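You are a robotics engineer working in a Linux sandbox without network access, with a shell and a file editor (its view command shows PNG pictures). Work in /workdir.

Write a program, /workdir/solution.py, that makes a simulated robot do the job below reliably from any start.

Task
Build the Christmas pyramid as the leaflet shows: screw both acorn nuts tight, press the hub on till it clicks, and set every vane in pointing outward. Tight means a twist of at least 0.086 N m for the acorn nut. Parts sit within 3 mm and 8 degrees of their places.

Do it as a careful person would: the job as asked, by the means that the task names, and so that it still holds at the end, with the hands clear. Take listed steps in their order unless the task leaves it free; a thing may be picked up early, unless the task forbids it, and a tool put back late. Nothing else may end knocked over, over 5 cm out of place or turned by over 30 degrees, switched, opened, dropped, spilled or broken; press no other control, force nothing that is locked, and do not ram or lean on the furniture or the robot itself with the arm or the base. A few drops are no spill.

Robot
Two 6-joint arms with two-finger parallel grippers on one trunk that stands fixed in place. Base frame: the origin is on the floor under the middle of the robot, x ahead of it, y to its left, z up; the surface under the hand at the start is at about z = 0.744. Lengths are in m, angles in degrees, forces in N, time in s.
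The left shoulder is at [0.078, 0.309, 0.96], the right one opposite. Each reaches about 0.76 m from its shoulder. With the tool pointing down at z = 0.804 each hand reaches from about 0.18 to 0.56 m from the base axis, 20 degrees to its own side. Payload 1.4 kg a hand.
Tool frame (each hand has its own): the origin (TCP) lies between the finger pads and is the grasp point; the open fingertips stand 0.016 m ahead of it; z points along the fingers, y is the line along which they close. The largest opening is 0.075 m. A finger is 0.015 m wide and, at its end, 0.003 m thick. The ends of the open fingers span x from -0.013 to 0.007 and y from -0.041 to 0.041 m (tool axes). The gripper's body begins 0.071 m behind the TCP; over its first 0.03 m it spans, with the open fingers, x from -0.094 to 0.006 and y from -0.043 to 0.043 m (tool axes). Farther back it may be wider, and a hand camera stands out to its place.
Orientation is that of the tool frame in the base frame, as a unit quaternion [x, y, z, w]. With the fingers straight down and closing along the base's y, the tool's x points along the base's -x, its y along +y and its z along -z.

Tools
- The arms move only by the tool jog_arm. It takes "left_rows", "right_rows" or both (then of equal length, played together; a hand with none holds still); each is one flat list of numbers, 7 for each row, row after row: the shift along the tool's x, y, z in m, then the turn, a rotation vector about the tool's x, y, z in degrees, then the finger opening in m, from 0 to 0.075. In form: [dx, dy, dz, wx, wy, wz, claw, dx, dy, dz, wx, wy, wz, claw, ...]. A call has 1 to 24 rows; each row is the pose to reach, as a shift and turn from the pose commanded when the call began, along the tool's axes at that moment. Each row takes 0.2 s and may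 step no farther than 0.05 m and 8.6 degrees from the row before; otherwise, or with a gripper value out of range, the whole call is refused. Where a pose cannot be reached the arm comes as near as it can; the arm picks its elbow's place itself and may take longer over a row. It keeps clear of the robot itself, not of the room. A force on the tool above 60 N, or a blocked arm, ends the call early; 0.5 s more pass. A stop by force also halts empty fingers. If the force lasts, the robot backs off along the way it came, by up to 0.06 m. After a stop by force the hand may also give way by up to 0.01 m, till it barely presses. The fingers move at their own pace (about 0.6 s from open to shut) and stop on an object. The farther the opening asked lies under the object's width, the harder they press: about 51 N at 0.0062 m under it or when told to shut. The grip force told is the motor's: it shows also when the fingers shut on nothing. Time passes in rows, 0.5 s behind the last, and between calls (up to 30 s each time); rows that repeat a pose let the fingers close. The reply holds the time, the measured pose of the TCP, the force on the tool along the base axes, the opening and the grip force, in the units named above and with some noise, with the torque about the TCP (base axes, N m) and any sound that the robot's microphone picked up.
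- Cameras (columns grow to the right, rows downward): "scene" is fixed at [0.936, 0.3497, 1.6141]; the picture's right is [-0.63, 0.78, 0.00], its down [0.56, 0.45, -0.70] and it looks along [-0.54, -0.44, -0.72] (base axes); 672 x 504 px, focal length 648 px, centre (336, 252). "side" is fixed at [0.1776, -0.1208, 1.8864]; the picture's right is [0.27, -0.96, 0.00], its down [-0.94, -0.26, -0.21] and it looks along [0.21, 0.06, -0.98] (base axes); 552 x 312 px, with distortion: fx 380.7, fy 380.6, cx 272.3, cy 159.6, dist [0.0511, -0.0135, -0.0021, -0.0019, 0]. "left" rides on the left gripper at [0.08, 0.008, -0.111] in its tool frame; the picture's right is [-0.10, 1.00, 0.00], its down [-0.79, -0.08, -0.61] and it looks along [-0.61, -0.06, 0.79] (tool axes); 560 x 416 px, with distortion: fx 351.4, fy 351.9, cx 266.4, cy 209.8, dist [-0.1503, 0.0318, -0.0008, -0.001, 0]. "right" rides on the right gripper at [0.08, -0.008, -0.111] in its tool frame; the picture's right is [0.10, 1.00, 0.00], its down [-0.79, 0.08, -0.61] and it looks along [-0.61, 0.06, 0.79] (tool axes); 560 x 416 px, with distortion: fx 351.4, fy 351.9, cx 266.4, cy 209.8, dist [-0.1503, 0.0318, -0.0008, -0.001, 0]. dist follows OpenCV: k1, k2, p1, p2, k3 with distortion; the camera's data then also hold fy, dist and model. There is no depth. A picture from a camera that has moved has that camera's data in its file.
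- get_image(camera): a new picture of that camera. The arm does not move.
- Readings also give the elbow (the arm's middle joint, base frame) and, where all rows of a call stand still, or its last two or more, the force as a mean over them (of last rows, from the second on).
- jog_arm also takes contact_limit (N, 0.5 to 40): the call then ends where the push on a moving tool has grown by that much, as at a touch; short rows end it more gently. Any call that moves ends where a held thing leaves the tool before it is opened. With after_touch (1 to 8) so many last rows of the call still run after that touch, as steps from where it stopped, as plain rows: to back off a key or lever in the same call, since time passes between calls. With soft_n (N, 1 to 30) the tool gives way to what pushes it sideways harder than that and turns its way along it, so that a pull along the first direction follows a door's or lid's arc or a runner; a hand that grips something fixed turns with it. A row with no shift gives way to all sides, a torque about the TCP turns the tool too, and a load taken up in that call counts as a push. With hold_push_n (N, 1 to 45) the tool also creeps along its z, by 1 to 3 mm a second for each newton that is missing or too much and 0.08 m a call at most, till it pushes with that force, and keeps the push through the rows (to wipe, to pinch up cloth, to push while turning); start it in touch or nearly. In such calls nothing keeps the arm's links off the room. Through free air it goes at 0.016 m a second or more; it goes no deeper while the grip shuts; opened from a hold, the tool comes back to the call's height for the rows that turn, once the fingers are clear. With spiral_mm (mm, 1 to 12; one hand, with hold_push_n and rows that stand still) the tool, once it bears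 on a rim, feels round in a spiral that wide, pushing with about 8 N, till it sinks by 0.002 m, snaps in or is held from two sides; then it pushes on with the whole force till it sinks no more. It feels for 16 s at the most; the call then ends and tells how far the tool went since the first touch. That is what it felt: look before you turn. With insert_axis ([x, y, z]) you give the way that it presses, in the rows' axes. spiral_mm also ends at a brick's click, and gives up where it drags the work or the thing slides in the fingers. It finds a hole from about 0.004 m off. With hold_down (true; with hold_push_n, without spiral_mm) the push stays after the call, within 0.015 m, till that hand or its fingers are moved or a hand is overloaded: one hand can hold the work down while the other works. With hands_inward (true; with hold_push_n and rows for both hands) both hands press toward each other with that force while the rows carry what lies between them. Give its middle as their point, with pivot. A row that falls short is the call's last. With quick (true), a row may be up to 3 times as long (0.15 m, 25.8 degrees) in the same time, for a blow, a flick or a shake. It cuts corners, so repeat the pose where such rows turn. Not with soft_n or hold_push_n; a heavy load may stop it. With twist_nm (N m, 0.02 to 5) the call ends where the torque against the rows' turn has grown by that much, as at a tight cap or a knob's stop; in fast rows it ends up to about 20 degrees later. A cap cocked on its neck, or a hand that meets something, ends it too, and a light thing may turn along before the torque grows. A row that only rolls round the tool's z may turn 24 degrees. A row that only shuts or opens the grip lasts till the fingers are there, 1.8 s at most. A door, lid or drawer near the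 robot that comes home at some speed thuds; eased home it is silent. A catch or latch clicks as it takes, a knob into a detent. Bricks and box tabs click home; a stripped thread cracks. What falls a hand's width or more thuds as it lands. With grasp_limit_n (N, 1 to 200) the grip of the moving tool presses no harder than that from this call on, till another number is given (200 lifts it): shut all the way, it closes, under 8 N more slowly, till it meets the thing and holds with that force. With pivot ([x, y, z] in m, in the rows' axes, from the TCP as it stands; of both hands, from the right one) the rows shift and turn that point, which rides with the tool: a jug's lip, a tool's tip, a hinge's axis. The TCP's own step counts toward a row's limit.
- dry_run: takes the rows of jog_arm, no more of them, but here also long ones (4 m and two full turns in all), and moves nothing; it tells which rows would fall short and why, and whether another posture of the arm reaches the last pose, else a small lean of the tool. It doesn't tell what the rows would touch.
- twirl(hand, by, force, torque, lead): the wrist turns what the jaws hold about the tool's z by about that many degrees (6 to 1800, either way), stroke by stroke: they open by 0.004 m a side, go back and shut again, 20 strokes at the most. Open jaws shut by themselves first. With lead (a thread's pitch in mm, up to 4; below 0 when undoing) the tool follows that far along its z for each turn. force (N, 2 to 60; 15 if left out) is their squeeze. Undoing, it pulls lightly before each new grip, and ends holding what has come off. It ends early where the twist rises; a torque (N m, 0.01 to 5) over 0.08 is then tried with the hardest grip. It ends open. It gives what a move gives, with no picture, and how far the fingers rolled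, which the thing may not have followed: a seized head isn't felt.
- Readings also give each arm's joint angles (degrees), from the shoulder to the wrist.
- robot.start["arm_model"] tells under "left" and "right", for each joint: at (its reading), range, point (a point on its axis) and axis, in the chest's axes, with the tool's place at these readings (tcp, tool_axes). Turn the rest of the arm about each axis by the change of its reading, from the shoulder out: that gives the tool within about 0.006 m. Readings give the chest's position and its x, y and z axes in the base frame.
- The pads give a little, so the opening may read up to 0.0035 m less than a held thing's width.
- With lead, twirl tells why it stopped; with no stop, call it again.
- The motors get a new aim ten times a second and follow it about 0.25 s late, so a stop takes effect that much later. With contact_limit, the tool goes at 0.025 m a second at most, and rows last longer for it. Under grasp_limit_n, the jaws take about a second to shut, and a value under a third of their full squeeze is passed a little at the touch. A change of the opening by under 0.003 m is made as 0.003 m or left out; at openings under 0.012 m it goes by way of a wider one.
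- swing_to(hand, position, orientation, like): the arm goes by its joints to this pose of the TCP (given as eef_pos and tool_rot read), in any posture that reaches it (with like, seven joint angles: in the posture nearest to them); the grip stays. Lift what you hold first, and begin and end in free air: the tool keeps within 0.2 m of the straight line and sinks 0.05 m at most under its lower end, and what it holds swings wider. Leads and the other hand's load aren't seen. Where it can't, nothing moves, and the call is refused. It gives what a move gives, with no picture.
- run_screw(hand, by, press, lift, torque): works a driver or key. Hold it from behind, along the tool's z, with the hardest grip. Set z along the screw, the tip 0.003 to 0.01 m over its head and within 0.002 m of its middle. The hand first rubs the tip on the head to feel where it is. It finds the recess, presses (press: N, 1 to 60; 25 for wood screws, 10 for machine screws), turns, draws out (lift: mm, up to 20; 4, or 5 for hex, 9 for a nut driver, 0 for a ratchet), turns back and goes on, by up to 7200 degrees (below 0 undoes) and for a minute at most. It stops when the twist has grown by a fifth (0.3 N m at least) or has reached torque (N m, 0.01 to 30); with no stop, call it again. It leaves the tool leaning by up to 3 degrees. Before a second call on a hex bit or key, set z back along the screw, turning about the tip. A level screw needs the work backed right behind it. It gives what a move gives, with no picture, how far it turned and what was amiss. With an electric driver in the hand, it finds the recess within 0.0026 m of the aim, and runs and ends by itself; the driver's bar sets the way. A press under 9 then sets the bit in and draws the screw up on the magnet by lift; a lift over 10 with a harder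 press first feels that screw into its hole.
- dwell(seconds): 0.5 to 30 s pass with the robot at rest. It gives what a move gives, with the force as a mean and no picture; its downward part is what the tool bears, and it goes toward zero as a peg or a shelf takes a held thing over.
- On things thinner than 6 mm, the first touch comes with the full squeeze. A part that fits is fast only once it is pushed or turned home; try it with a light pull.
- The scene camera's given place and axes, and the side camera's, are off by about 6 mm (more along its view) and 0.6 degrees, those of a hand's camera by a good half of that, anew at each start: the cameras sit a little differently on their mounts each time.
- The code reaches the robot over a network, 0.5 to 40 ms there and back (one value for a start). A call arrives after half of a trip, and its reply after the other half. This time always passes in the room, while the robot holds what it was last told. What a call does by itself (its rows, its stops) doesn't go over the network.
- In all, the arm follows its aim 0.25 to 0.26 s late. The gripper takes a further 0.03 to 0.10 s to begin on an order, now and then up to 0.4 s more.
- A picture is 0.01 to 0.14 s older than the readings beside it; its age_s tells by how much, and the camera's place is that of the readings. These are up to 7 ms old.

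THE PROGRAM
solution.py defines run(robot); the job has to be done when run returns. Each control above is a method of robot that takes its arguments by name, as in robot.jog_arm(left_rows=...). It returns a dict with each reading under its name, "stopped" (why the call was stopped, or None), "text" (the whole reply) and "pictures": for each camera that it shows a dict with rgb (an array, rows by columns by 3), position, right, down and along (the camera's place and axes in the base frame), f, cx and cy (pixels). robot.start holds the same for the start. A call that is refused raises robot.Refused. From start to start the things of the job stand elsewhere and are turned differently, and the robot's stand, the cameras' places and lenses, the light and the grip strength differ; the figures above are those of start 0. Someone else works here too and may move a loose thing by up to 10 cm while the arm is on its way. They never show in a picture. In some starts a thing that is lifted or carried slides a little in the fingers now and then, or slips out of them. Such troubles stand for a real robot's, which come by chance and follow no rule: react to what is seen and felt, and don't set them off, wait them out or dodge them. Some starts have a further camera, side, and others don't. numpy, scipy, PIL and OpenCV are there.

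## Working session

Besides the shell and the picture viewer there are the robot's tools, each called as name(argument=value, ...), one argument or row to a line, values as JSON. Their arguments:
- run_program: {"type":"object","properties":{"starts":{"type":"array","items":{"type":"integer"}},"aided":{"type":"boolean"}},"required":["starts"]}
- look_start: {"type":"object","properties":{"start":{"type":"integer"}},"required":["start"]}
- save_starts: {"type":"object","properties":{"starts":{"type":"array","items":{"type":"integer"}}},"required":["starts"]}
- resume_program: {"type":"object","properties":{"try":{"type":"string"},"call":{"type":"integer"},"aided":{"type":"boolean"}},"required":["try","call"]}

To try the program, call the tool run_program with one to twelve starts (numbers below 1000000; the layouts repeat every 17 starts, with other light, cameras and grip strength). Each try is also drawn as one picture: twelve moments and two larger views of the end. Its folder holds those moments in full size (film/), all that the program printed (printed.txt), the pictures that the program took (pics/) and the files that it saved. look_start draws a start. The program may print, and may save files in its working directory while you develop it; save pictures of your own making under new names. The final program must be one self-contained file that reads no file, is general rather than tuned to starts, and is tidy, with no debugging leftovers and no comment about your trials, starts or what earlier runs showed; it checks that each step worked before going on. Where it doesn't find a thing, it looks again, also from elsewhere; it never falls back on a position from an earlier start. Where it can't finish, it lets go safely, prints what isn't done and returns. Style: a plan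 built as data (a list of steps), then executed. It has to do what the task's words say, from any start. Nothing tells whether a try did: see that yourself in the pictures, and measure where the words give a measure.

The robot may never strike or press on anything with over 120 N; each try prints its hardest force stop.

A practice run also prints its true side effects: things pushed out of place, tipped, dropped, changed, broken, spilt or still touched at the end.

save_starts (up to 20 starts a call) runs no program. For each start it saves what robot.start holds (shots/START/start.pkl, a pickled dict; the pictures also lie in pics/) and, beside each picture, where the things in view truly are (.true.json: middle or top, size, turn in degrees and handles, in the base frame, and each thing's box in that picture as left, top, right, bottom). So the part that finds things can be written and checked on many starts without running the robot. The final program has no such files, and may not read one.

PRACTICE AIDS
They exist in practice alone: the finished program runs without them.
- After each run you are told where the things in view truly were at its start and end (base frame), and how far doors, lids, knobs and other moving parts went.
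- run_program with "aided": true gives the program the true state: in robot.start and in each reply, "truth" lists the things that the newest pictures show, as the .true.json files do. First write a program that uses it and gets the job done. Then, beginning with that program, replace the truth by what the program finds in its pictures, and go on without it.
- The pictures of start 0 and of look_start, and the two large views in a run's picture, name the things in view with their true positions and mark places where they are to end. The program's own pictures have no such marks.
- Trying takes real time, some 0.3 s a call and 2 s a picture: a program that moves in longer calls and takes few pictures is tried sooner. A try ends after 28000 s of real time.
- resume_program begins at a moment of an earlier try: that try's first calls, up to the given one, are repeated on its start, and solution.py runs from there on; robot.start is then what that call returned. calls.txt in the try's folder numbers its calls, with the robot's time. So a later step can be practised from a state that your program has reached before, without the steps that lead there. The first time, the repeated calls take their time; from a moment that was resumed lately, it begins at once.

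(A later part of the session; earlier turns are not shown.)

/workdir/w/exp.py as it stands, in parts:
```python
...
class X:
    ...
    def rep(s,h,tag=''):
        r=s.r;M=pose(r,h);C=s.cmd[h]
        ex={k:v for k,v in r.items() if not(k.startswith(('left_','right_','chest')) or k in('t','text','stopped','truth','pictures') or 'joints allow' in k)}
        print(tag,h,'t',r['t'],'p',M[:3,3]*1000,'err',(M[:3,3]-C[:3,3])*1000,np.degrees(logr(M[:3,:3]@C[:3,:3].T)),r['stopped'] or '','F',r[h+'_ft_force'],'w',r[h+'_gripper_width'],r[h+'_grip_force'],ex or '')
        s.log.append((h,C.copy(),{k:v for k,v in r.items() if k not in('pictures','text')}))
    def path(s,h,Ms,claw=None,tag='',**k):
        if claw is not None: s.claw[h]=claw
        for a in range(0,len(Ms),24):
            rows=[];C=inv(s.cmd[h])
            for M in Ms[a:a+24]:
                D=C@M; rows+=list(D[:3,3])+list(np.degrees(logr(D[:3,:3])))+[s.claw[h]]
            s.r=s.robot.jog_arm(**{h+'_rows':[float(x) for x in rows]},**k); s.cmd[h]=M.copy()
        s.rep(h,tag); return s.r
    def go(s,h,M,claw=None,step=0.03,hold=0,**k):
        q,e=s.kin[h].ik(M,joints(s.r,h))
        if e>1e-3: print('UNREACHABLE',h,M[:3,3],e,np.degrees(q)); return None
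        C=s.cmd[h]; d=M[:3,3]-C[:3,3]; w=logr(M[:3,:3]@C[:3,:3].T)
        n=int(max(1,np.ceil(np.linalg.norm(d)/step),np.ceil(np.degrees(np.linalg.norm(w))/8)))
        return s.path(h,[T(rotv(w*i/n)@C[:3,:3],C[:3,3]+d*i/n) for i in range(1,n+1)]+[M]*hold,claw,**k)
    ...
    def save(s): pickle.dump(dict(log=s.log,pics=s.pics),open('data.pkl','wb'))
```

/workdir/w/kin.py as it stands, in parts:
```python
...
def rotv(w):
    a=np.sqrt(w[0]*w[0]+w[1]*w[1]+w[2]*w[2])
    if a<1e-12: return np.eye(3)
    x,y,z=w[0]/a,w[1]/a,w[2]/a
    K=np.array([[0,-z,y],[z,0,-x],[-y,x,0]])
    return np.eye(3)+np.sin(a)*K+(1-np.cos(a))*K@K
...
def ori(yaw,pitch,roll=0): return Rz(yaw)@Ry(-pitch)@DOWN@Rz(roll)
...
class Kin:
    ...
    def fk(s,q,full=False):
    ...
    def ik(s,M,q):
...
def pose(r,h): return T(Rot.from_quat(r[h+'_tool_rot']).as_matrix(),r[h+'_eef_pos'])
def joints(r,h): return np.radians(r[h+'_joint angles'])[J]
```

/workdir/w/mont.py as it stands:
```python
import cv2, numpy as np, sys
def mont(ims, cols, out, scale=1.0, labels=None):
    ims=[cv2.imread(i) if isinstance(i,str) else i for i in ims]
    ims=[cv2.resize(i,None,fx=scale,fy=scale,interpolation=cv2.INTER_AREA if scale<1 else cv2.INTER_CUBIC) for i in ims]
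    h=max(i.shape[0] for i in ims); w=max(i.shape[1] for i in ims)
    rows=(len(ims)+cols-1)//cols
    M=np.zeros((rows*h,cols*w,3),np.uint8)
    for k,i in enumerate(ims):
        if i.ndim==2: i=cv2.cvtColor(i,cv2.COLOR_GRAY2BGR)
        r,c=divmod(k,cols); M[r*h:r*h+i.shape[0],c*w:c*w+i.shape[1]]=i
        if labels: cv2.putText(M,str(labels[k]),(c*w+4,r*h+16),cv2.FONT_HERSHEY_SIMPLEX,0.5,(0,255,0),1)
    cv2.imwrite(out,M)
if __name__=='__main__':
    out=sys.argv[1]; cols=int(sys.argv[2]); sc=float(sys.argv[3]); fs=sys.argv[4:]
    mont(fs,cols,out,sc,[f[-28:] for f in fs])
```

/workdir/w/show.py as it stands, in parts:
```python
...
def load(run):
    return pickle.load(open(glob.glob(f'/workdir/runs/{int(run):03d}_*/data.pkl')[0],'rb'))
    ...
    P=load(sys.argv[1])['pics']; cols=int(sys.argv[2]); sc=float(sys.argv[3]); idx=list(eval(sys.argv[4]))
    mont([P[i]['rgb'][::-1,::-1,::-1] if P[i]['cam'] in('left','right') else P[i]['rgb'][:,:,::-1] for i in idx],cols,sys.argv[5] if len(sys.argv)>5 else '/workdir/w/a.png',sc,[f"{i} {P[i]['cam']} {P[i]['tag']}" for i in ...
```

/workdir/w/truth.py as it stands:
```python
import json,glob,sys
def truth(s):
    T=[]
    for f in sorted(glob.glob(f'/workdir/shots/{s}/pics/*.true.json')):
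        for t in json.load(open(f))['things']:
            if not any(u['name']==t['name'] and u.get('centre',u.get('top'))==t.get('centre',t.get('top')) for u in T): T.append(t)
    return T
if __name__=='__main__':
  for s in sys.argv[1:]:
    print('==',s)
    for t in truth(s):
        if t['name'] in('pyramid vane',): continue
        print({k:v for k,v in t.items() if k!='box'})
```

```bash
cd /workdir; python3 - <<'E'
import sys,pickle; sys.path.insert(0,'w')
from truth import *
import numpy as np
for s in range(17):
  for k in (s,s+17):
    T=truth(k); d=pickle.load(open(f'shots/{k}/start.pkl','rb'))
    g=lambda n:[(t['centre'],t['yaw']) for t in T if n in t['name']]
    print(k,g('beam'),g('angel'),g('carou'),d['pictures']['scene']['position'],d['pictures']['left']['f'],'side' in d['pictures'])
E
cat > solution.py <<'E'
import sys; sys.path.insert(0,'/workdir/w')
from exp import *
def run(robot):
    x=X(robot); rng=np.random.default_rng(1)
    x.go('left',T(ori(0,0),[0.27,0.42,1.0]))
    h='right'
    for M0 in (T(ori(35,15),[0.4,-0.05,0.93]),T(ori(0,0),[0.3,-0.3,0.86])):
        x.go(h,M0,hold=1)
        for i in range(3): x.r=robot.dwell(seconds=1.0); x.rep(h,'dwell')
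        for ax in range(3):
            for d in (1,2,3,4,5,6,7,8,7,6,5,4,3,2,1,0,-1,-2,-3,-4,0):
                M=M0.copy(); M[ax,3]+=d*0.001; x.go(h,M,tag='step%d'%ax)
        for i in range(15):
            M=T(rotv(rng.normal(size=3)*0.02)@M0[:3,:3],M0[:3,3]+rng.normal(size=3)*0.008); x.go(h,M,step=0.004,tag='rand')
    x.save()
E
```

```text
0 [([0.28, -0.152, 0.769], -96.0)] [([0.485, 0.249, 0.769], -110.0)] [([0.526, 0.007, 0.835], -171.0)] [0.936  0.3497 1.6141] 351.4 True
17 [([0.28, -0.152, 0.769], -96.0)] [([0.485, 0.249, 0.769], -110.0)] [([0.526, 0.007, 0.835], -171.0)] [ 0.7783 -0.7383  1.4781] 351.4 True
1 [([0.286, -0.095, 0.762], -87.0)] [([0.36, 0.215, 0.773], 146.0)] [([0.505, 0.116, 0.828], -57.0)] [ 0.8006 -0.3276  1.6814] 351.4 True
18 [([0.286, -0.095, 0.762], -87.0)] [([0.36, 0.215, 0.773], 146.0)] [([0.505, 0.116, 0.828], -57.0)] [0.8126 0.5997 1.5385] 351.4 True
2 [([0.3, 0.046, 0.765], -89.0)] [([0.443, 0.386, 0.776], -14.0)] [([0.525, 0.25, 0.83], -59.0)] [0.822  1.0088 1.7085] 351.4 True
19 [([0.3, 0.046, 0.765], -89.0)] [([0.443, 0.386, 0.776], -14.0)] [([0.525, 0.25, 0.83], -59.0)] [0.8129 0.6488 1.5325] 351.4 True
3 [([0.262, -0.04, 0.758], -95.0)] [([0.439, 0.302, 0.769], -82.0)] [([0.507, 0.141, 0.823], -65.0)] [0.8804 0.4769 1.5046] 351.4 True
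20 [([0.262, -0.04, 0.758], -95.0)] [([0.439, 0.302, 0.769], -82.0)] [([0.507, 0.141, 0.823], -65.0)] [-0.2826 -0.4362  1.9548] 351.4 True
4 [([0.346, -0.113, 0.767], -91.0)] [([0.535, 0.187, 0.778], -119.0)] [([0.574, 0.069, 0.833], -76.0)] [0.9507 0.6143 1.4369] 351.4 True
21 [([0.346, -0.113, 0.767], -91.0)] [([0.535, 0.187, 0.778], -119.0)] [([0.574, 0.069, 0.833], -76.0)] [0.4689 0.7841 1.4987] 351.4 True
5 [([0.224, -0.016, 0.76], -90.0)] [([0.424, 0.4, 0.759], 21.0)] [([0.452, 0.184, 0.825], -60.0)] [0.1259 0.7568 1.4156] 351.4 True
22 [([0.224, -0.016, 0.76], -90.0)] [([0.424, 0.4, 0.759], 21.0)] [([0.452, 0.184, 0.825], -60.0)] [0.8615 0.1805 1.6164] 351.4 True
6 [([0.372, -0.004, 0.77], -96.0)] [([0.603, 0.423, 0.755], 163.0)] [([0.622, 0.17, 0.835], -66.0)] [ 0.7874 -0.7506  1.3901] 351.4 True
23 [([0.372, -0.004, 0.77], -96.0)] [([0.599, 0.42, 0.755], 172.0)] [([0.622, 0.17, 0.835], -66.0)] [0.7438 1.0041 1.7237] 351.4 True
7 [([0.313, -0.18, 0.766], -97.0)] [([0.419, 0.257, 0.751], -6.0)] [([0.564, -0.009, 0.832], -67.0)] [-0.298  -0.5385  1.9827] 351.4 True
24 [([0.313, -0.18, 0.766], -97.0)] [([0.374, 0.26, 0.752], -178.0)] [([0.564, -0.009, 0.832], -67.0)] [0.2702 0.5108 1.7233] 351.4 True
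8 [([0.379, -0.073, 0.763], -97.0)] [([0.582, 0.206, 0.774], -97.0)] [([0.63, 0.099, 0.828], -67.0)] [0.0162 0.9743 1.5642] 351.4 True
25 [([0.379, -0.073, 0.763], -97.0)] [([0.582, 0.206, 0.774], -97.0)] [([0.63, 0.099, 0.828], -67.0)] [1.0429 0.2293 1.6392] 351.4 True
9 [([0.39, -0.178, 0.773], -94.0)] [([0.5, 0.262, 0.757], -177.0)] [([0.633, 0.006, 0.838], -64.0)] [0.3966 0.618  1.6301] 351.4 True
26 [([0.39, -0.178, 0.773], -94.0)] [([0.5, 0.253, 0.757], -175.0)] [([0.633, 0.006, 0.838], -64.0)] [0.6114 0.6781 1.5637] 351.4 True
10 [([0.321, 0.02, 0.762], -90.0)] [([0.361, 0.332, 0.773], 67.0)] [([0.552, 0.218, 0.827], -60.0)] [0.9007 0.5838 1.4871] 351.4 TrueTraceback (most recent call last):
  File "<stdin>", line 6, in <module>
FileNotFoundError: [Errno 2] No such file or directory: 'shots/27/start.pkl'
```

run_program(
  starts=[5,22,0],
  aided=true,
)

```text
start 5: the program ran to its end; ended at 152 s after 165 calls; force stops 0; side effects: none; picture: runs/007_start5/film.png
truly, at the start (base frame, m): carousel with spindle middle [0.452, 0.184, 0.825], turned -60.0 degrees; turned angel middle [0.424, 0.4, 0.759], turned 21.0 degrees; turned spruce middle [0.412, 0.326, 0.771], turned 71.0 degrees; turned pillar middle [0.472, 0.284, 0.82], turned -90.0 degrees; turned pillar middle [0.471, 0.344, 0.82], turned -90.0 degrees; cross beam middle [0.224, -0.016, 0.76], turned -90.0 degrees; pyramid vane middle [0.435, -0.196, 0.772], turned 0.0 degrees; pyramid vane middle [0.435, -0.276, 0.772], turned 0.0 degrees; pyramid vane middle [0.435, -0.356, 0.772], turned 0.0 degrees; pyramid vane middle [0.285, -0.196, 0.772], turned 0.0 degrees; pyramid vane middle [0.285, -0.276, 0.772], turned 0.0 degrees; pyramid vane middle [0.285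, -0.356, 0.772], turned 0.0 degrees; wax tea light middle [0.247, 0.134, 0.755], turned -90.0 degrees; wax tea light middle [0.174, 0.215, 0.743], turned 168.0 degrees; wax tea light middle [0.247, 0.274, 0.755], turned -90.0 degrees; wax tea light middle [0.264, 0.347, 0.755], turned -18.0 degrees
truly, at the end (base frame, m): carousel with spindle middle [0.452, 0.184, 0.825], turned -60.0 degrees; turned angel middle [0.424, 0.4, 0.759], turned 21.0 degrees; turned spruce middle [0.412, 0.326, 0.771], turned 71.0 degrees; turned pillar middle [0.472, 0.284, 0.82], turned -90.0 degrees; turned pillar middle [0.471, 0.344, 0.82], turned -90.0 degrees; cross beam middle [0.224, -0.016, 0.76], turned -90.0 degrees; pyramid vane middle [0.435, -0.196, 0.772], turned 0.0 degrees; pyramid vane middle [0.435, -0.276, 0.772], turned 0.0 degrees; pyramid vane middle [0.435, -0.356, 0.772], turned 0.0 degrees; pyramid vane middle [0.285, -0.196, 0.772], turned 0.0 degrees; pyramid vane middle [0.285, -0.276, 0.772], turned 0.0 degrees; pyramid vane middle [0.285, -0.356, 0.772], turned 0.0 degrees; wax tea light middle [0.247, 0.134, 0.755], turned -90.0 degrees; wax tea light middle [0.174, 0.215, 0.743], turned 168.0 degrees; wax tea light middle [0.247, 0.274, 0.755], turned -90.0 degrees; wax tea light middle [0.264, 0.347, 0.755], turned -18.0 degrees
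300.5  862. ] err [ 0.7 -0.5  2. ] [0.   0.   0.23]  F [-0.3, 0.3, 1.2] w 0.0749 0.1 
step2 right t 125.9 p [ 301.  -300.6  861.5] err [ 1.  -0.6  2.5] [ 0.   -0.23  0.23]  F [-0.4, -0.2, 0.0] w 0.0749 0.1 
step2 right t 126.6 p [ 301.9 -300.6  860.9] err [ 1.9 -0.6  2.9] [ 0.   -0.34  0.23]  F [0.5, -0.5, 0.2] w 0.0749 0.1 
step2 right t 127.3 p [ 302.  -300.7  859.3] err [ 2.  -0.7  2.3] [ 0.   -0.46  0.23]  F [-0.1, -0.9, 0.3] w 0.0749 0.0 
step2 right t 128.1 p [ 301.9 -300.7  859.3] err [ 1.9 -0.7  3.3] [ 0.   -0.46  0.23]  F [-0.2, 0.0, 1.2] w 0.0749 0.2 
step2 right t 128.8 p [ 300.4 -300.7  859.5] err [ 0.4 -0.7 -0.5] [0.   0.   0.23]  F [-0.5, -0.1, -1.1] w 0.0749 0.1 
rand right t 130.3 p [ 299.7 -293.   844.5] err [ 1.77 -1.45  2.51] [-0.2  -0.41 -0.01]  F [0.8, 0.0, -0.8] w 0.0749 0.1 
rand right t 132.4 p [ 299.7 -302.6  862.7] err [-2.96  2.61 -4.2 ] [0.17 1.11 0.14]  F [-0.2, 0.2, -0.8] w 0.0749 0.1 
rand right t 134.0 p [ 303.6 -305.8  851.7] err [0.54 1.21 3.81] [ 0.03 -0.31 -0.25]  F [0.0, 0.2, 0.5] w 0.0749 0.1 
rand right t 135.5 p [ 298.6 -302.1  863.5] err [-2.55 -0.57 -3.32] [-0.63  0.93  0.46]  F [0.4, 0.0, -0.6] w 0.0749 0.0 
rand right t 136.4 p [ 300.4 -307.4  864.2] err [-3.36  0.87 -1.13] [0.19 0.33 0.25]  F [0.2, 1.5, 0.2] w 0.0749 0.1 
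rand right t 138.6 p [ 306. -282.  854.] err [ 1.06 -2.38  2.01] [-0.61 -0.19  0.06]  F [1.1, -0.3, 0.0] w 0.0749 0.1 
rand right t 140.5 p [ 292.6 -301.   860.1] err [-3.35  1.78 -4.16] [ 0.29  0.58 -0.08]  F [0.2, 0.7, 0.3] w 0.0749 0.1 
rand right t 141.8 p [ 294.  -302.2  854.1] err [0.76 0.36 1.7 ] [-0.34  0.14 -0.03]  F [0.6, 0.2, 0.6] w 0.0749 0.1 
rand right t 143.4 p [ 310.3 -301.4  858.8] err [-1.36 -0.97 -0.77] [-0.13  0.03  0.33]  F [-1.2, -0.2, -0.3] w 0.0749 0.1 
rand right t 144.7 p [ 305.2 -299.4  852.8] err [ 1.8  -1.66  2.07] [-0.59 -0.43 -0.2 ]  F [-0.6, -1.1, -0.5] w 0.0749 0.0 
rand right t 146.6 p [ 292.9 -303.6  871.1] err [ 0.1  -0.48 -1.92] [-0.49  0.45  0.18]  F [-0.1, 0.8, -0.8] w 0.0749 0.1 
rand right t 148.2 p [ 296.5 -293.6  859.2] err [-3.49 -0.8   1.09] [0.32 0.15 0.04]  F [-0.9, -0.3, 0.6] w 0.0749 0.1 
rand right t 149.3 p [ 303.7 -284.9  861.6] err [-1.61 -0.68 -0.07] [-0.19 -0.27 -0.46]  F [0.0, -0.9, -0.4] w 0.0749 0.0 
rand right t 150.9 p [ 301.4 -300.1  860.3] err [ 0.53  0.14 -1.09] [-0.24  0.37  0.08]  F [1.6, 0.9, -0.7] w 0.0749 0.1 
rand right t 152.2 p [ 291.2 -295.7  868.7] err [ 0.59 -0.8  -1.84] [0.2  0.31 0.08]  F [1.7, -0.7, 0.5] w 0.0749 0.1

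start 22: the program ran to its end; ended at 154 s after 165 calls; force stops 0; side effects: none; picture: runs/007_start22/film.png
truly, at the start (base frame, m): carousel with spindle middle [0.452, 0.184, 0.825], turned -60.0 degrees; turned angel middle [0.424, 0.4, 0.759], turned 21.0 degrees; turned spruce middle [0.412, 0.326, 0.771], turned 71.0 degrees; turned pillar middle [0.472, 0.284, 0.82], turned -90.0 degrees; turned pillar middle [0.471, 0.344, 0.82], turned -90.0 degrees; cross beam middle [0.224, -0.016, 0.76], turned -90.0 degrees; pyramid vane middle [0.435, -0.196, 0.772], turned 0.0 degrees; pyramid vane middle [0.435, -0.276, 0.772], turned 0.0 degrees; pyramid vane middle [0.435, -0.356, 0.772], turned 0.0 degrees; pyramid vane middle [0.285, -0.196, 0.772], turned 0.0 degrees; pyramid vane middle [0.285, -0.276, 0.772], turned 0.0 degrees; pyramid vane middle [0.285, -0.356, 0.772], turned 0.0 degrees; wax tea light middle [0.247, 0.134, 0.755], turned -90.0 degrees; wax tea light middle [0.19, 0.215, 0.75], turned 166.0 degrees; wax tea light middle [0.247, 0.274, 0.755], turned -90.0 degrees; wax tea light middle [0.264, 0.347, 0.755], turned -18.0 degrees
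truly, at the end (base frame, m): carousel with spindle middle [0.452, 0.184, 0.825], turned -60.0 degrees; turned angel middle [0.424, 0.4, 0.759], turned 21.0 degrees; turned spruce middle [0.412, 0.326, 0.771], turned 71.0 degrees; turned pillar middle [0.472, 0.284, 0.82], turned -90.0 degrees; turned pillar middle [0.471, 0.344, 0.82], turned -90.0 degrees; cross beam middle [0.224, -0.016, 0.76], turned -90.0 degrees; pyramid vane middle [0.435, -0.196, 0.772], turned 0.0 degrees; pyramid vane middle [0.435, -0.276, 0.772], turned 0.0 degrees; pyramid vane middle [0.435, -0.356, 0.772], turned 0.0 degrees; pyramid vane middle [0.285, -0.196, 0.772], turned 0.0 degrees; pyramid vane middle [0.285, -0.276, 0.772], turned 0.0 degrees; pyramid vane middle [0.285, -0.356, 0.772], turned 0.0 degrees; wax tea light middle [0.247, 0.134, 0.755], turned -90.0 degrees; wax tea light middle [0.19, 0.215, 0.75], turned 166.0 degrees; wax tea light middle [0.247, 0.274, 0.755], turned -90.0 degrees; wax tea light middle [0.264, 0.347, 0.755], turned -18.0 degrees
.6  862.1] err [2.1 0.4 2.1] [ 0.11 -0.46  0.  ]  F [0.0, -0.7, 0.7] w 0.0749 0.1 
step2 right t 127.4 p [ 301.6 -299.5  860.9] err [1.6 0.5 1.9] [ 0.11 -0.46  0.  ]  F [-0.3, -0.6, 0.8] w 0.0749 0.0 
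step2 right t 128.1 p [ 301.9 -299.8  860.1] err [1.9 0.2 2.1] [ 0.11 -0.46  0.  ]  F [-0.1, -0.7, 0.1] w 0.0749 0.1 
step2 right t 128.9 p [ 301.8 -300.3  859.9] err [ 1.8 -0.3  2.9] [ 0.11 -0.46 -0.11]  F [-0.6, 0.4, 1.3] w 0.0749 0.1 
step2 right t 129.6 p [ 302.  -299.9  858.9] err [2.  0.1 2.9] [ 0.11 -0.46  0.  ]  F [1.0, -0.3, 0.5] w 0.0749 0.2 
step2 right t 130.3 p [ 300.4 -299.8  859.5] err [ 0.4  0.2 -0.5] [ 0.11 -0.11  0.  ]  F [0.8, -0.8, -0.1] w 0.0749 0.1 
rand right t 131.9 p [ 298.9 -293.7  843.7] err [ 0.97 -2.15  1.71] [-0.09 -0.41  0.22]  F [-0.8, -0.4, -0.2] w 0.0749 0.1 
rand right t 134.0 p [ 298.8 -303.7  862.1] err [-3.86  1.51 -4.8 ] [0.4  1.1  0.03]  F [0.3, 0.2, 0.2] w 0.0749 0.1 
rand right t 135.6 p [ 304.3 -306.1  850.4] err [1.24 0.91 2.51] [ 0.15 -0.42 -0.48]  F [-1.1, 0.8, 0.9] w 0.0749 0.0 
rand right t 137.1 p [ 297.4 -301.4  863.4] err [-3.75  0.13 -3.42] [-0.4   0.58  0.34]  F [0.0, 0.4, 0.1] w 0.0749 0.0 
rand right t 138.1 p [ 301.5 -306.9  864.7] err [-2.26  1.37 -0.63] [ 0.3  -0.02  0.13]  F [-1.0, 0.4, -0.3] w 0.0749 0.2 
rand right t 140.3 p [ 305.8 -281.5  853.1] err [ 0.86 -1.88  1.11] [-0.27 -0.43  0.18]  F [0.9, -1.0, 0.2] w 0.0749 0.1 
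rand right t 142.2 p [ 292.7 -301.   859.9] err [-3.25  1.78 -4.36] [ 0.52  0.58 -0.19]  F [-0.4, 0.2, -1.4] w 0.0749 0.0 
rand right t 143.6 p [ 295.2 -301.8  853.5] err [1.96 0.76 1.1 ] [ 0.01 -0.55 -0.02]  F [0.8, 0.1, 0.7] w 0.0749 0.1 
rand right t 145.1 p [ 309.4 -300.3  859.2] err [-2.26  0.13 -0.37] [-0.24  0.03  0.56]  F [-1.4, -0.7, 0.3] w 0.0749 0.0 
rand right t 146.5 p [ 304.6 -298.3  852.4] err [ 1.2  -0.56  1.67] [-0.24 -0.43 -0.09]  F [0.5, 0.5, 0.1] w 0.0749 0.0 
rand right t 148.4 p [ 292.6 -303.3  869.9] err [-0.2  -0.18 -3.12] [-0.49  0.45 -0.05]  F [-0.2, 0.7, -0.7] w 0.0749 0.0 
rand right t 149.9 p [ 295.6 -293.1  857.5] err [-4.39 -0.3  -0.61] [0.21 0.39 0.04]  F [-1.3, -0.8, 0.0] w 0.0749 0.1 
rand right t 151.1 p [ 302.1 -285.2  860.2] err [-3.21 -0.98 -1.47] [-0.31 -0.16 -0.34]  F [-0.3, 0.5, 0.0] w 0.0749 0.0 
rand right t 152.6 p [ 300.3 -299.   860. ] err [-0.57  1.24 -1.39] [-0.01  0.37 -0.15]  F [1.7, -0.2, -0.1] w 0.0749 0.0 
rand right t 154.0 p [ 291.8 -294.7  869.2] err [ 1.19  0.2  -1.34] [ 0.54 -0.15  0.2 ]  F [1.0, -0.6, -0.1] w 0.0749 0.2

start 0: the program ran to its end; ended at 149 s after 165 calls; force stops 0; side effects: none; picture: runs/007_start0/film.png
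truly, at the start (base frame, m): carousel with spindle middle [0.526, 0.007, 0.835], turned -171.0 degrees; turned angel middle [0.485, 0.249, 0.769], turned -110.0 degrees; turned spruce middle [0.336, 0.182, 0.781], turned 5.0 degrees; turned pillar middle [0.557, 0.122, 0.829], turned -96.0 degrees; turned pillar middle [0.563, 0.182, 0.829], turned -96.0 degrees; cross beam middle [0.28, -0.152, 0.769], turned -96.0 degrees; pyramid vane middle [0.472, -0.351, 0.782], turned -6.0 degrees; pyramid vane middle [0.464, -0.431, 0.782], turned -6.0 degrees; pyramid vane middle [0.456, -0.511, 0.782], turned -6.0 degrees; pyramid vane middle [0.322, -0.337, 0.782], turned -6.0 degrees; pyramid vane middle [0.314, -0.416, 0.782], turned -6.0 degrees; pyramid vane middle [0.307, -0.496, 0.782], turned -6.0 degrees; wax tea light middle [0.341, 0.044, 0.764], turned 177.0 degrees; wax tea light middle [0.269, 0.069, 0.759], turned -146.0 degrees; wax tea light middle [0.332, 0.135, 0.764], turned -96.0 degrees; wax tea light middle [0.336, 0.26, 0.758], turned -126.0 degrees
truly, at the end (base frame, m): carousel with spindle middle [0.526, 0.007, 0.835], turned -171.0 degrees; turned angel middle [0.485, 0.249, 0.769], turned -110.0 degrees; turned spruce middle [0.336, 0.182, 0.781], turned 5.0 degrees; turned pillar middle [0.557, 0.122, 0.829], turned -96.0 degrees; turned pillar middle [0.563, 0.182, 0.829], turned -96.0 degrees; cross beam middle [0.28, -0.152, 0.769], turned -96.0 degrees; pyramid vane middle [0.472, -0.351, 0.782], turned -6.0 degrees; pyramid vane middle [0.464, -0.431, 0.782], turned -6.0 degrees; pyramid vane middle [0.456, -0.511, 0.782], turned -6.0 degrees; pyramid vane middle [0.322, -0.337, 0.782], turned -6.0 degrees; pyramid vane middle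 [0.314, -0.416, 0.782], turned -6.0 degrees; pyramid vane middle [0.307, -0.496, 0.782], turned -6.0 degrees; wax tea light middle [0.341, 0.044, 0.764], turned 177.0 degrees; wax tea light middle [0.269, 0.069, 0.759], turned -146.0 degrees; wax tea light middle [0.332, 0.135, 0.764], turned -96.0 degrees; wax tea light middle [0.336, 0.26, 0.758], turned -126.0 degrees
 861.3] err [ 0.  -0.1  1.3] [ 0.23 -0.11  0.  ]  F [1.0, -1.0, 0.1] w 0.0751 0.2 
step2 right t 123.4 p [ 300.6 -300.1  861. ] err [ 0.6 -0.1  2. ] [ 0.23 -0.23  0.  ]  F [0.7, -1.0, -0.8] w 0.0751 0.0 
step2 right t 124.1 p [ 299.9 -299.9  859.4] err [-0.1  0.1  1.4] [ 0.23 -0.23  0.11]  F [-0.5, 0.0, 0.1] w 0.0751 0.0 
step2 right t 124.8 p [ 300.8 -300.1  859.1] err [ 0.8 -0.1  2.1] [ 0.34 -0.46  0.  ]  F [0.3, 0.2, 0.3] w 0.0751 0.1 
step2 right t 125.5 p [ 300.9 -300.   858.8] err [0.9 0.  2.8] [ 0.34 -0.46  0.  ]  F [0.3, -0.1, 0.7] w 0.0751 0.0 
step2 right t 126.2 p [ 299.3 -299.7  859. ] err [-0.7  0.3 -1. ] [ 0.34 -0.11  0.  ]  F [0.0, 0.4, -0.7] w 0.0751 0.0 
rand right t 127.8 p [ 299.5 -294.   844.6] err [ 1.57 -2.45  2.61] [-0.32 -0.41 -0.01]  F [0.1, -0.1, 0.7] w 0.0751 0.1 
rand right t 129.9 p [ 299.5 -303.1  862.5] err [-3.16  2.11 -4.4 ] [0.17 0.76 0.14]  F [-0.8, 0.0, -1.8] w 0.0751 0.1 
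rand right t 131.4 p [ 304.5 -306.1  850.5] err [1.44 0.91 2.61] [ 0.15 -0.42 -0.6 ]  F [0.7, 0.2, 1.3] w 0.0751 0.0 
rand right t 132.9 p [ 298.1 -301.7  862.1] err [-3.05 -0.17 -4.72] [-0.4   1.04  0.46]  F [0.2, 0.3, -0.7] w 0.0751 0.1 
rand right t 133.8 p [ 301.5 -306.8  864. ] err [-2.26  1.47 -1.33] [0.65 0.32 0.02]  F [-0.6, 0.2, -0.2] w 0.0751 0.0 
rand right t 136.0 p [ 305.1 -283.   852.9] err [ 0.16 -3.38  0.91] [-0.26 -0.08  0.3 ]  F [0.5, -0.7, 0.4] w 0.0751 0.1 
rand right t 137.9 p [ 292.7 -301.2  860.9] err [-3.25  1.58 -3.36] [ 0.29  0.58 -0.31]  F [1.2, 0.4, -0.2] w 0.0751 0.1 
rand right t 139.2 p [ 293.2 -303.   852.6] err [-0.04 -0.44  0.2 ] [-0.45  0.03 -0.25]  F [0.7, 0.9, 0.0] w 0.0751 0.1 
rand right t 140.7 p [ 310.  -300.7  859.6] err [-1.66 -0.27  0.03] [-0.36 -0.2   0.33]  F [0.2, -0.1, 0.0] w 0.0751 0.2 
rand right t 142.0 p [ 303.6 -299.7  852. ] err [ 0.2  -1.96  1.27] [-0.36 -0.66 -0.43]  F [-0.4, 0.2, 0.9] w 0.0751 0.1 
rand right t 144.0 p [ 293.9 -304.6  869.8] err [ 1.1  -1.48 -3.22] [-0.27 -0.24 -0.17]  F [0.0, -0.2, 0.3] w 0.0751 0.1 
rand right t 145.5 p [ 296.3 -294.   856.6] err [-3.69 -1.2  -1.51] [0.67 0.26 0.04]  F [-0.7, -0.1, 0.4] w 0.0751 0.0 
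rand right t 146.6 p [ 303.3 -284.6  860.3] err [-2.01 -0.38 -1.37] [ 0.15 -0.38 -0.46]  F [-1.0, 0.9, 0.0] w 0.0751 0.0 
rand right t 148.1 p [ 301.  -299.   859.9] err [ 0.13  1.24 -1.49] [ 0.11  0.49 -0.03]  F [0.0, -0.3, -0.6] w 0.0751 0.1 
rand right t 149.4 p [ 290.3 -294.7  868. ] err [-0.31  0.2  -2.54] [ 0.31  0.19 -0.03]  F [1.2, 0.0, -0.1] w 0.0751 0.1
```

```bash
cd /workdir; cat > w/plot.py <<'E'
import cv2,numpy as np
COL=[(200,0,0),(0,0,220),(0,150,0),(200,0,200),(0,160,200),(80,80,80),(200,150,0)]
def plot(series,w=900,h=200,title='',dots=False):
    im=np.full((h,w,3),255,np.uint8)
    S=[(np.arange(len(s)),np.array(s,float)) if not isinstance(s,tuple) else (np.array(s[0],float),np.array(s[1],float)) for s in series]
    x0=min(s[0].min() for s in S);x1=max(s[0].max() for s in S)+1e-9;y0=min(s[1].min() for s in S);y1=max(s[1].max() for s in S)+1e-9
    f=lambda x,y:np.c_[45+(x-x0)/(x1-x0)*(w-55),h-14-(y-y0)/(y1-y0)*(h-24)].astype(np.int32)
    for y in np.linspace(y0,y1,5):
        p=f(np.array([x0,x1]),np.array([y,y])); cv2.line(im,tuple(p[0]),tuple(p[1]),(220,220,220)); cv2.putText(im,'%.3g'%y,(0,int(p[0,1])+3),0,0.35,(0,0,0))
    for k,(x,y) in enumerate(S):
        p=f(x,y)
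        if not dots: cv2.polylines(im,[p],False,COL[k%7],1,cv2.LINE_AA)
        else:
            for a in p: cv2.circle(im,tuple(a),2,COL[k%7],-1)
    cv2.putText(im,title+'  x %.3g..%.3g'%(x0,x1),(50,h-2),0,0.4,(0,0,0)); return im
E
python3 - <<'E'
import sys,pickle; sys.path.insert(0,'w')
from kin import *; from plot import *; from mont import *
ims=[[] for j in range(6)]
for s in (5,22,0):
    st=pickle.load(open(f'shots/{s}/start.pkl','rb')); K=Kin(st,'right')
    L=pickle.load(open(f'runs/007_start{s}/data.pkl','rb'))['log'][1:]
    qc=np.degrees([K.ik(C,joints(r,h))[0] for h,C,r in L]); qm=np.degrees([K.ik(pose(r,h),joints(r,h))[0] for h,C,r in L]); qr=np.degrees([joints(r,h) for h,C,r in L])
    print(s,(qm-qr).mean(0).round(3),(qm-qr).std(0).round(3), np.std([K.fk(joints(r,h))[:3,3]-pose(r,h)[:3,3] for h,C,r in L],0)*1000)
    for j in range(6):
        ims[j].append(np.r_[qr[:82,j]-qc[0,j],qr[82:,j]-qc[82,j]])
for j in range(6): ims[j].append(np.r_[qc[:82,j]-qc[0,j],qc[82:,j]-qc[82,j]])
o=[]
for j in range(6):
    o.append(plot([np.r_[a[:67],a[82:149]] for a in ims[j]],title=f'j{j}',h=170)); o.append(plot([a-ims[j][3] for a in ims[j][:3]],title='err',h=170,w=700))
mont(o,2,'w/a.png')
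E
```

```text
5 [ 0.003  0.01   0.009 -0.018 -0.005 -0.023] [0.035 0.066 0.084 0.078 0.041 0.054] [0.24336636 0.19738648 0.24038914]
22 [ 0.014  0.007  0.017 -0.002  0.001 -0.006] [0.04  0.055 0.078 0.075 0.046 0.057] [0.25094672 0.22346766 0.23390385]
0 [ 0.001 -0.027  0.028 -0.003 -0.015  0.002] [0.046 0.056 0.078 0.071 0.049 0.057] [0.25291103 0.2160104  0.21539574]
```

View /workdir/w/a.png

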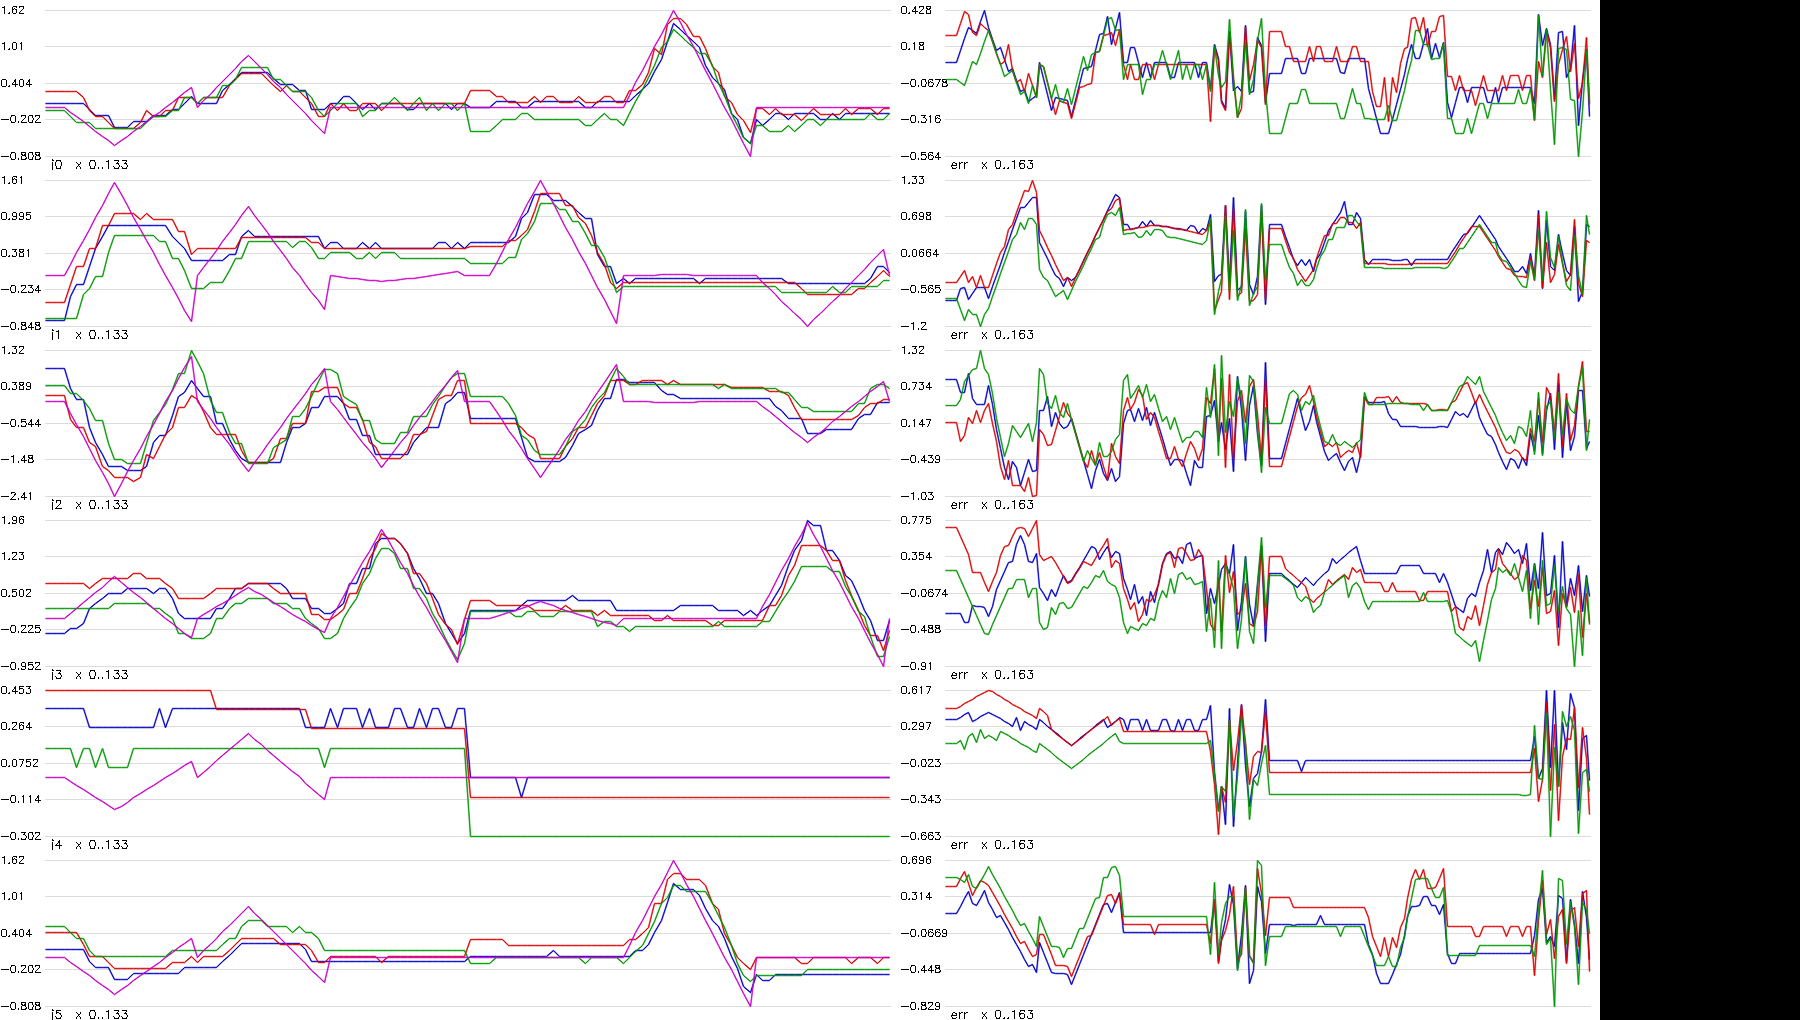

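```bash
cd /workdir; cat > w/zoom.py <<'E'
import cv2,numpy as np
from mont import mont
def zoom(p,x0,y0,x1,y1,s=4,flip=True,grid=20,gamma=1.0):
    "coordinates are those of the flipped picture"
    im=p['rgb'][::-1,::-1,::-1] if flip else p['rgb'][:,:,::-1]
    c=cv2.resize(np.ascontiguousarray(im[y0:y1,x0:x1]),None,fx=s,fy=s,interpolation=cv2.INTER_CUBIC)
    if gamma!=1: c=(255*(c/255.)**gamma).astype(np.uint8)
    if grid:
        for x in range((x0//grid+1)*grid,x1,grid):
            X=int((x-x0+.5)*s); cv2.line(c,(X,0),(X,6),(0,255,0)); cv2.putText(c,str(x),(X-10,16),0,0.35,(0,255,0))
            for y in range((y0//grid+1)*grid,y1,grid): cv2.circle(c,(X,int((y-y0+.5)*s)),1,(0,255,0),-1)
        for y in range((y0//grid+1)*grid,y1,grid):
            Y=int((y-y0+.5)*s); cv2.putText(c,str(y),(0,Y+4),0,0.35,(0,255,0))
    return c
E
python3 - <<'E'
import sys; sys.path.insert(0,'w')
from zoom import *; from show import load
P=load(5)['pics']
a=zoom(P[3],70,90,450,416,3); b=zoom(P[10],60,130,440,416,3)
mont([a,b],2,'w/a.png',0.87)
mont([zoom(P[16],200,110,350,330,4),zoom(P[17],200,130,360,320,4),zoom(P[21],120,290,400,416,3.4)[:,:640],zoom(P[18],200,90,400,270,3.2),zoom(P[18],0,130,130,230,4.5),zoom(P[31],235,175,355,290,5)],3,'w/b.png',0.9)
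E
```

```text
(no output)
```

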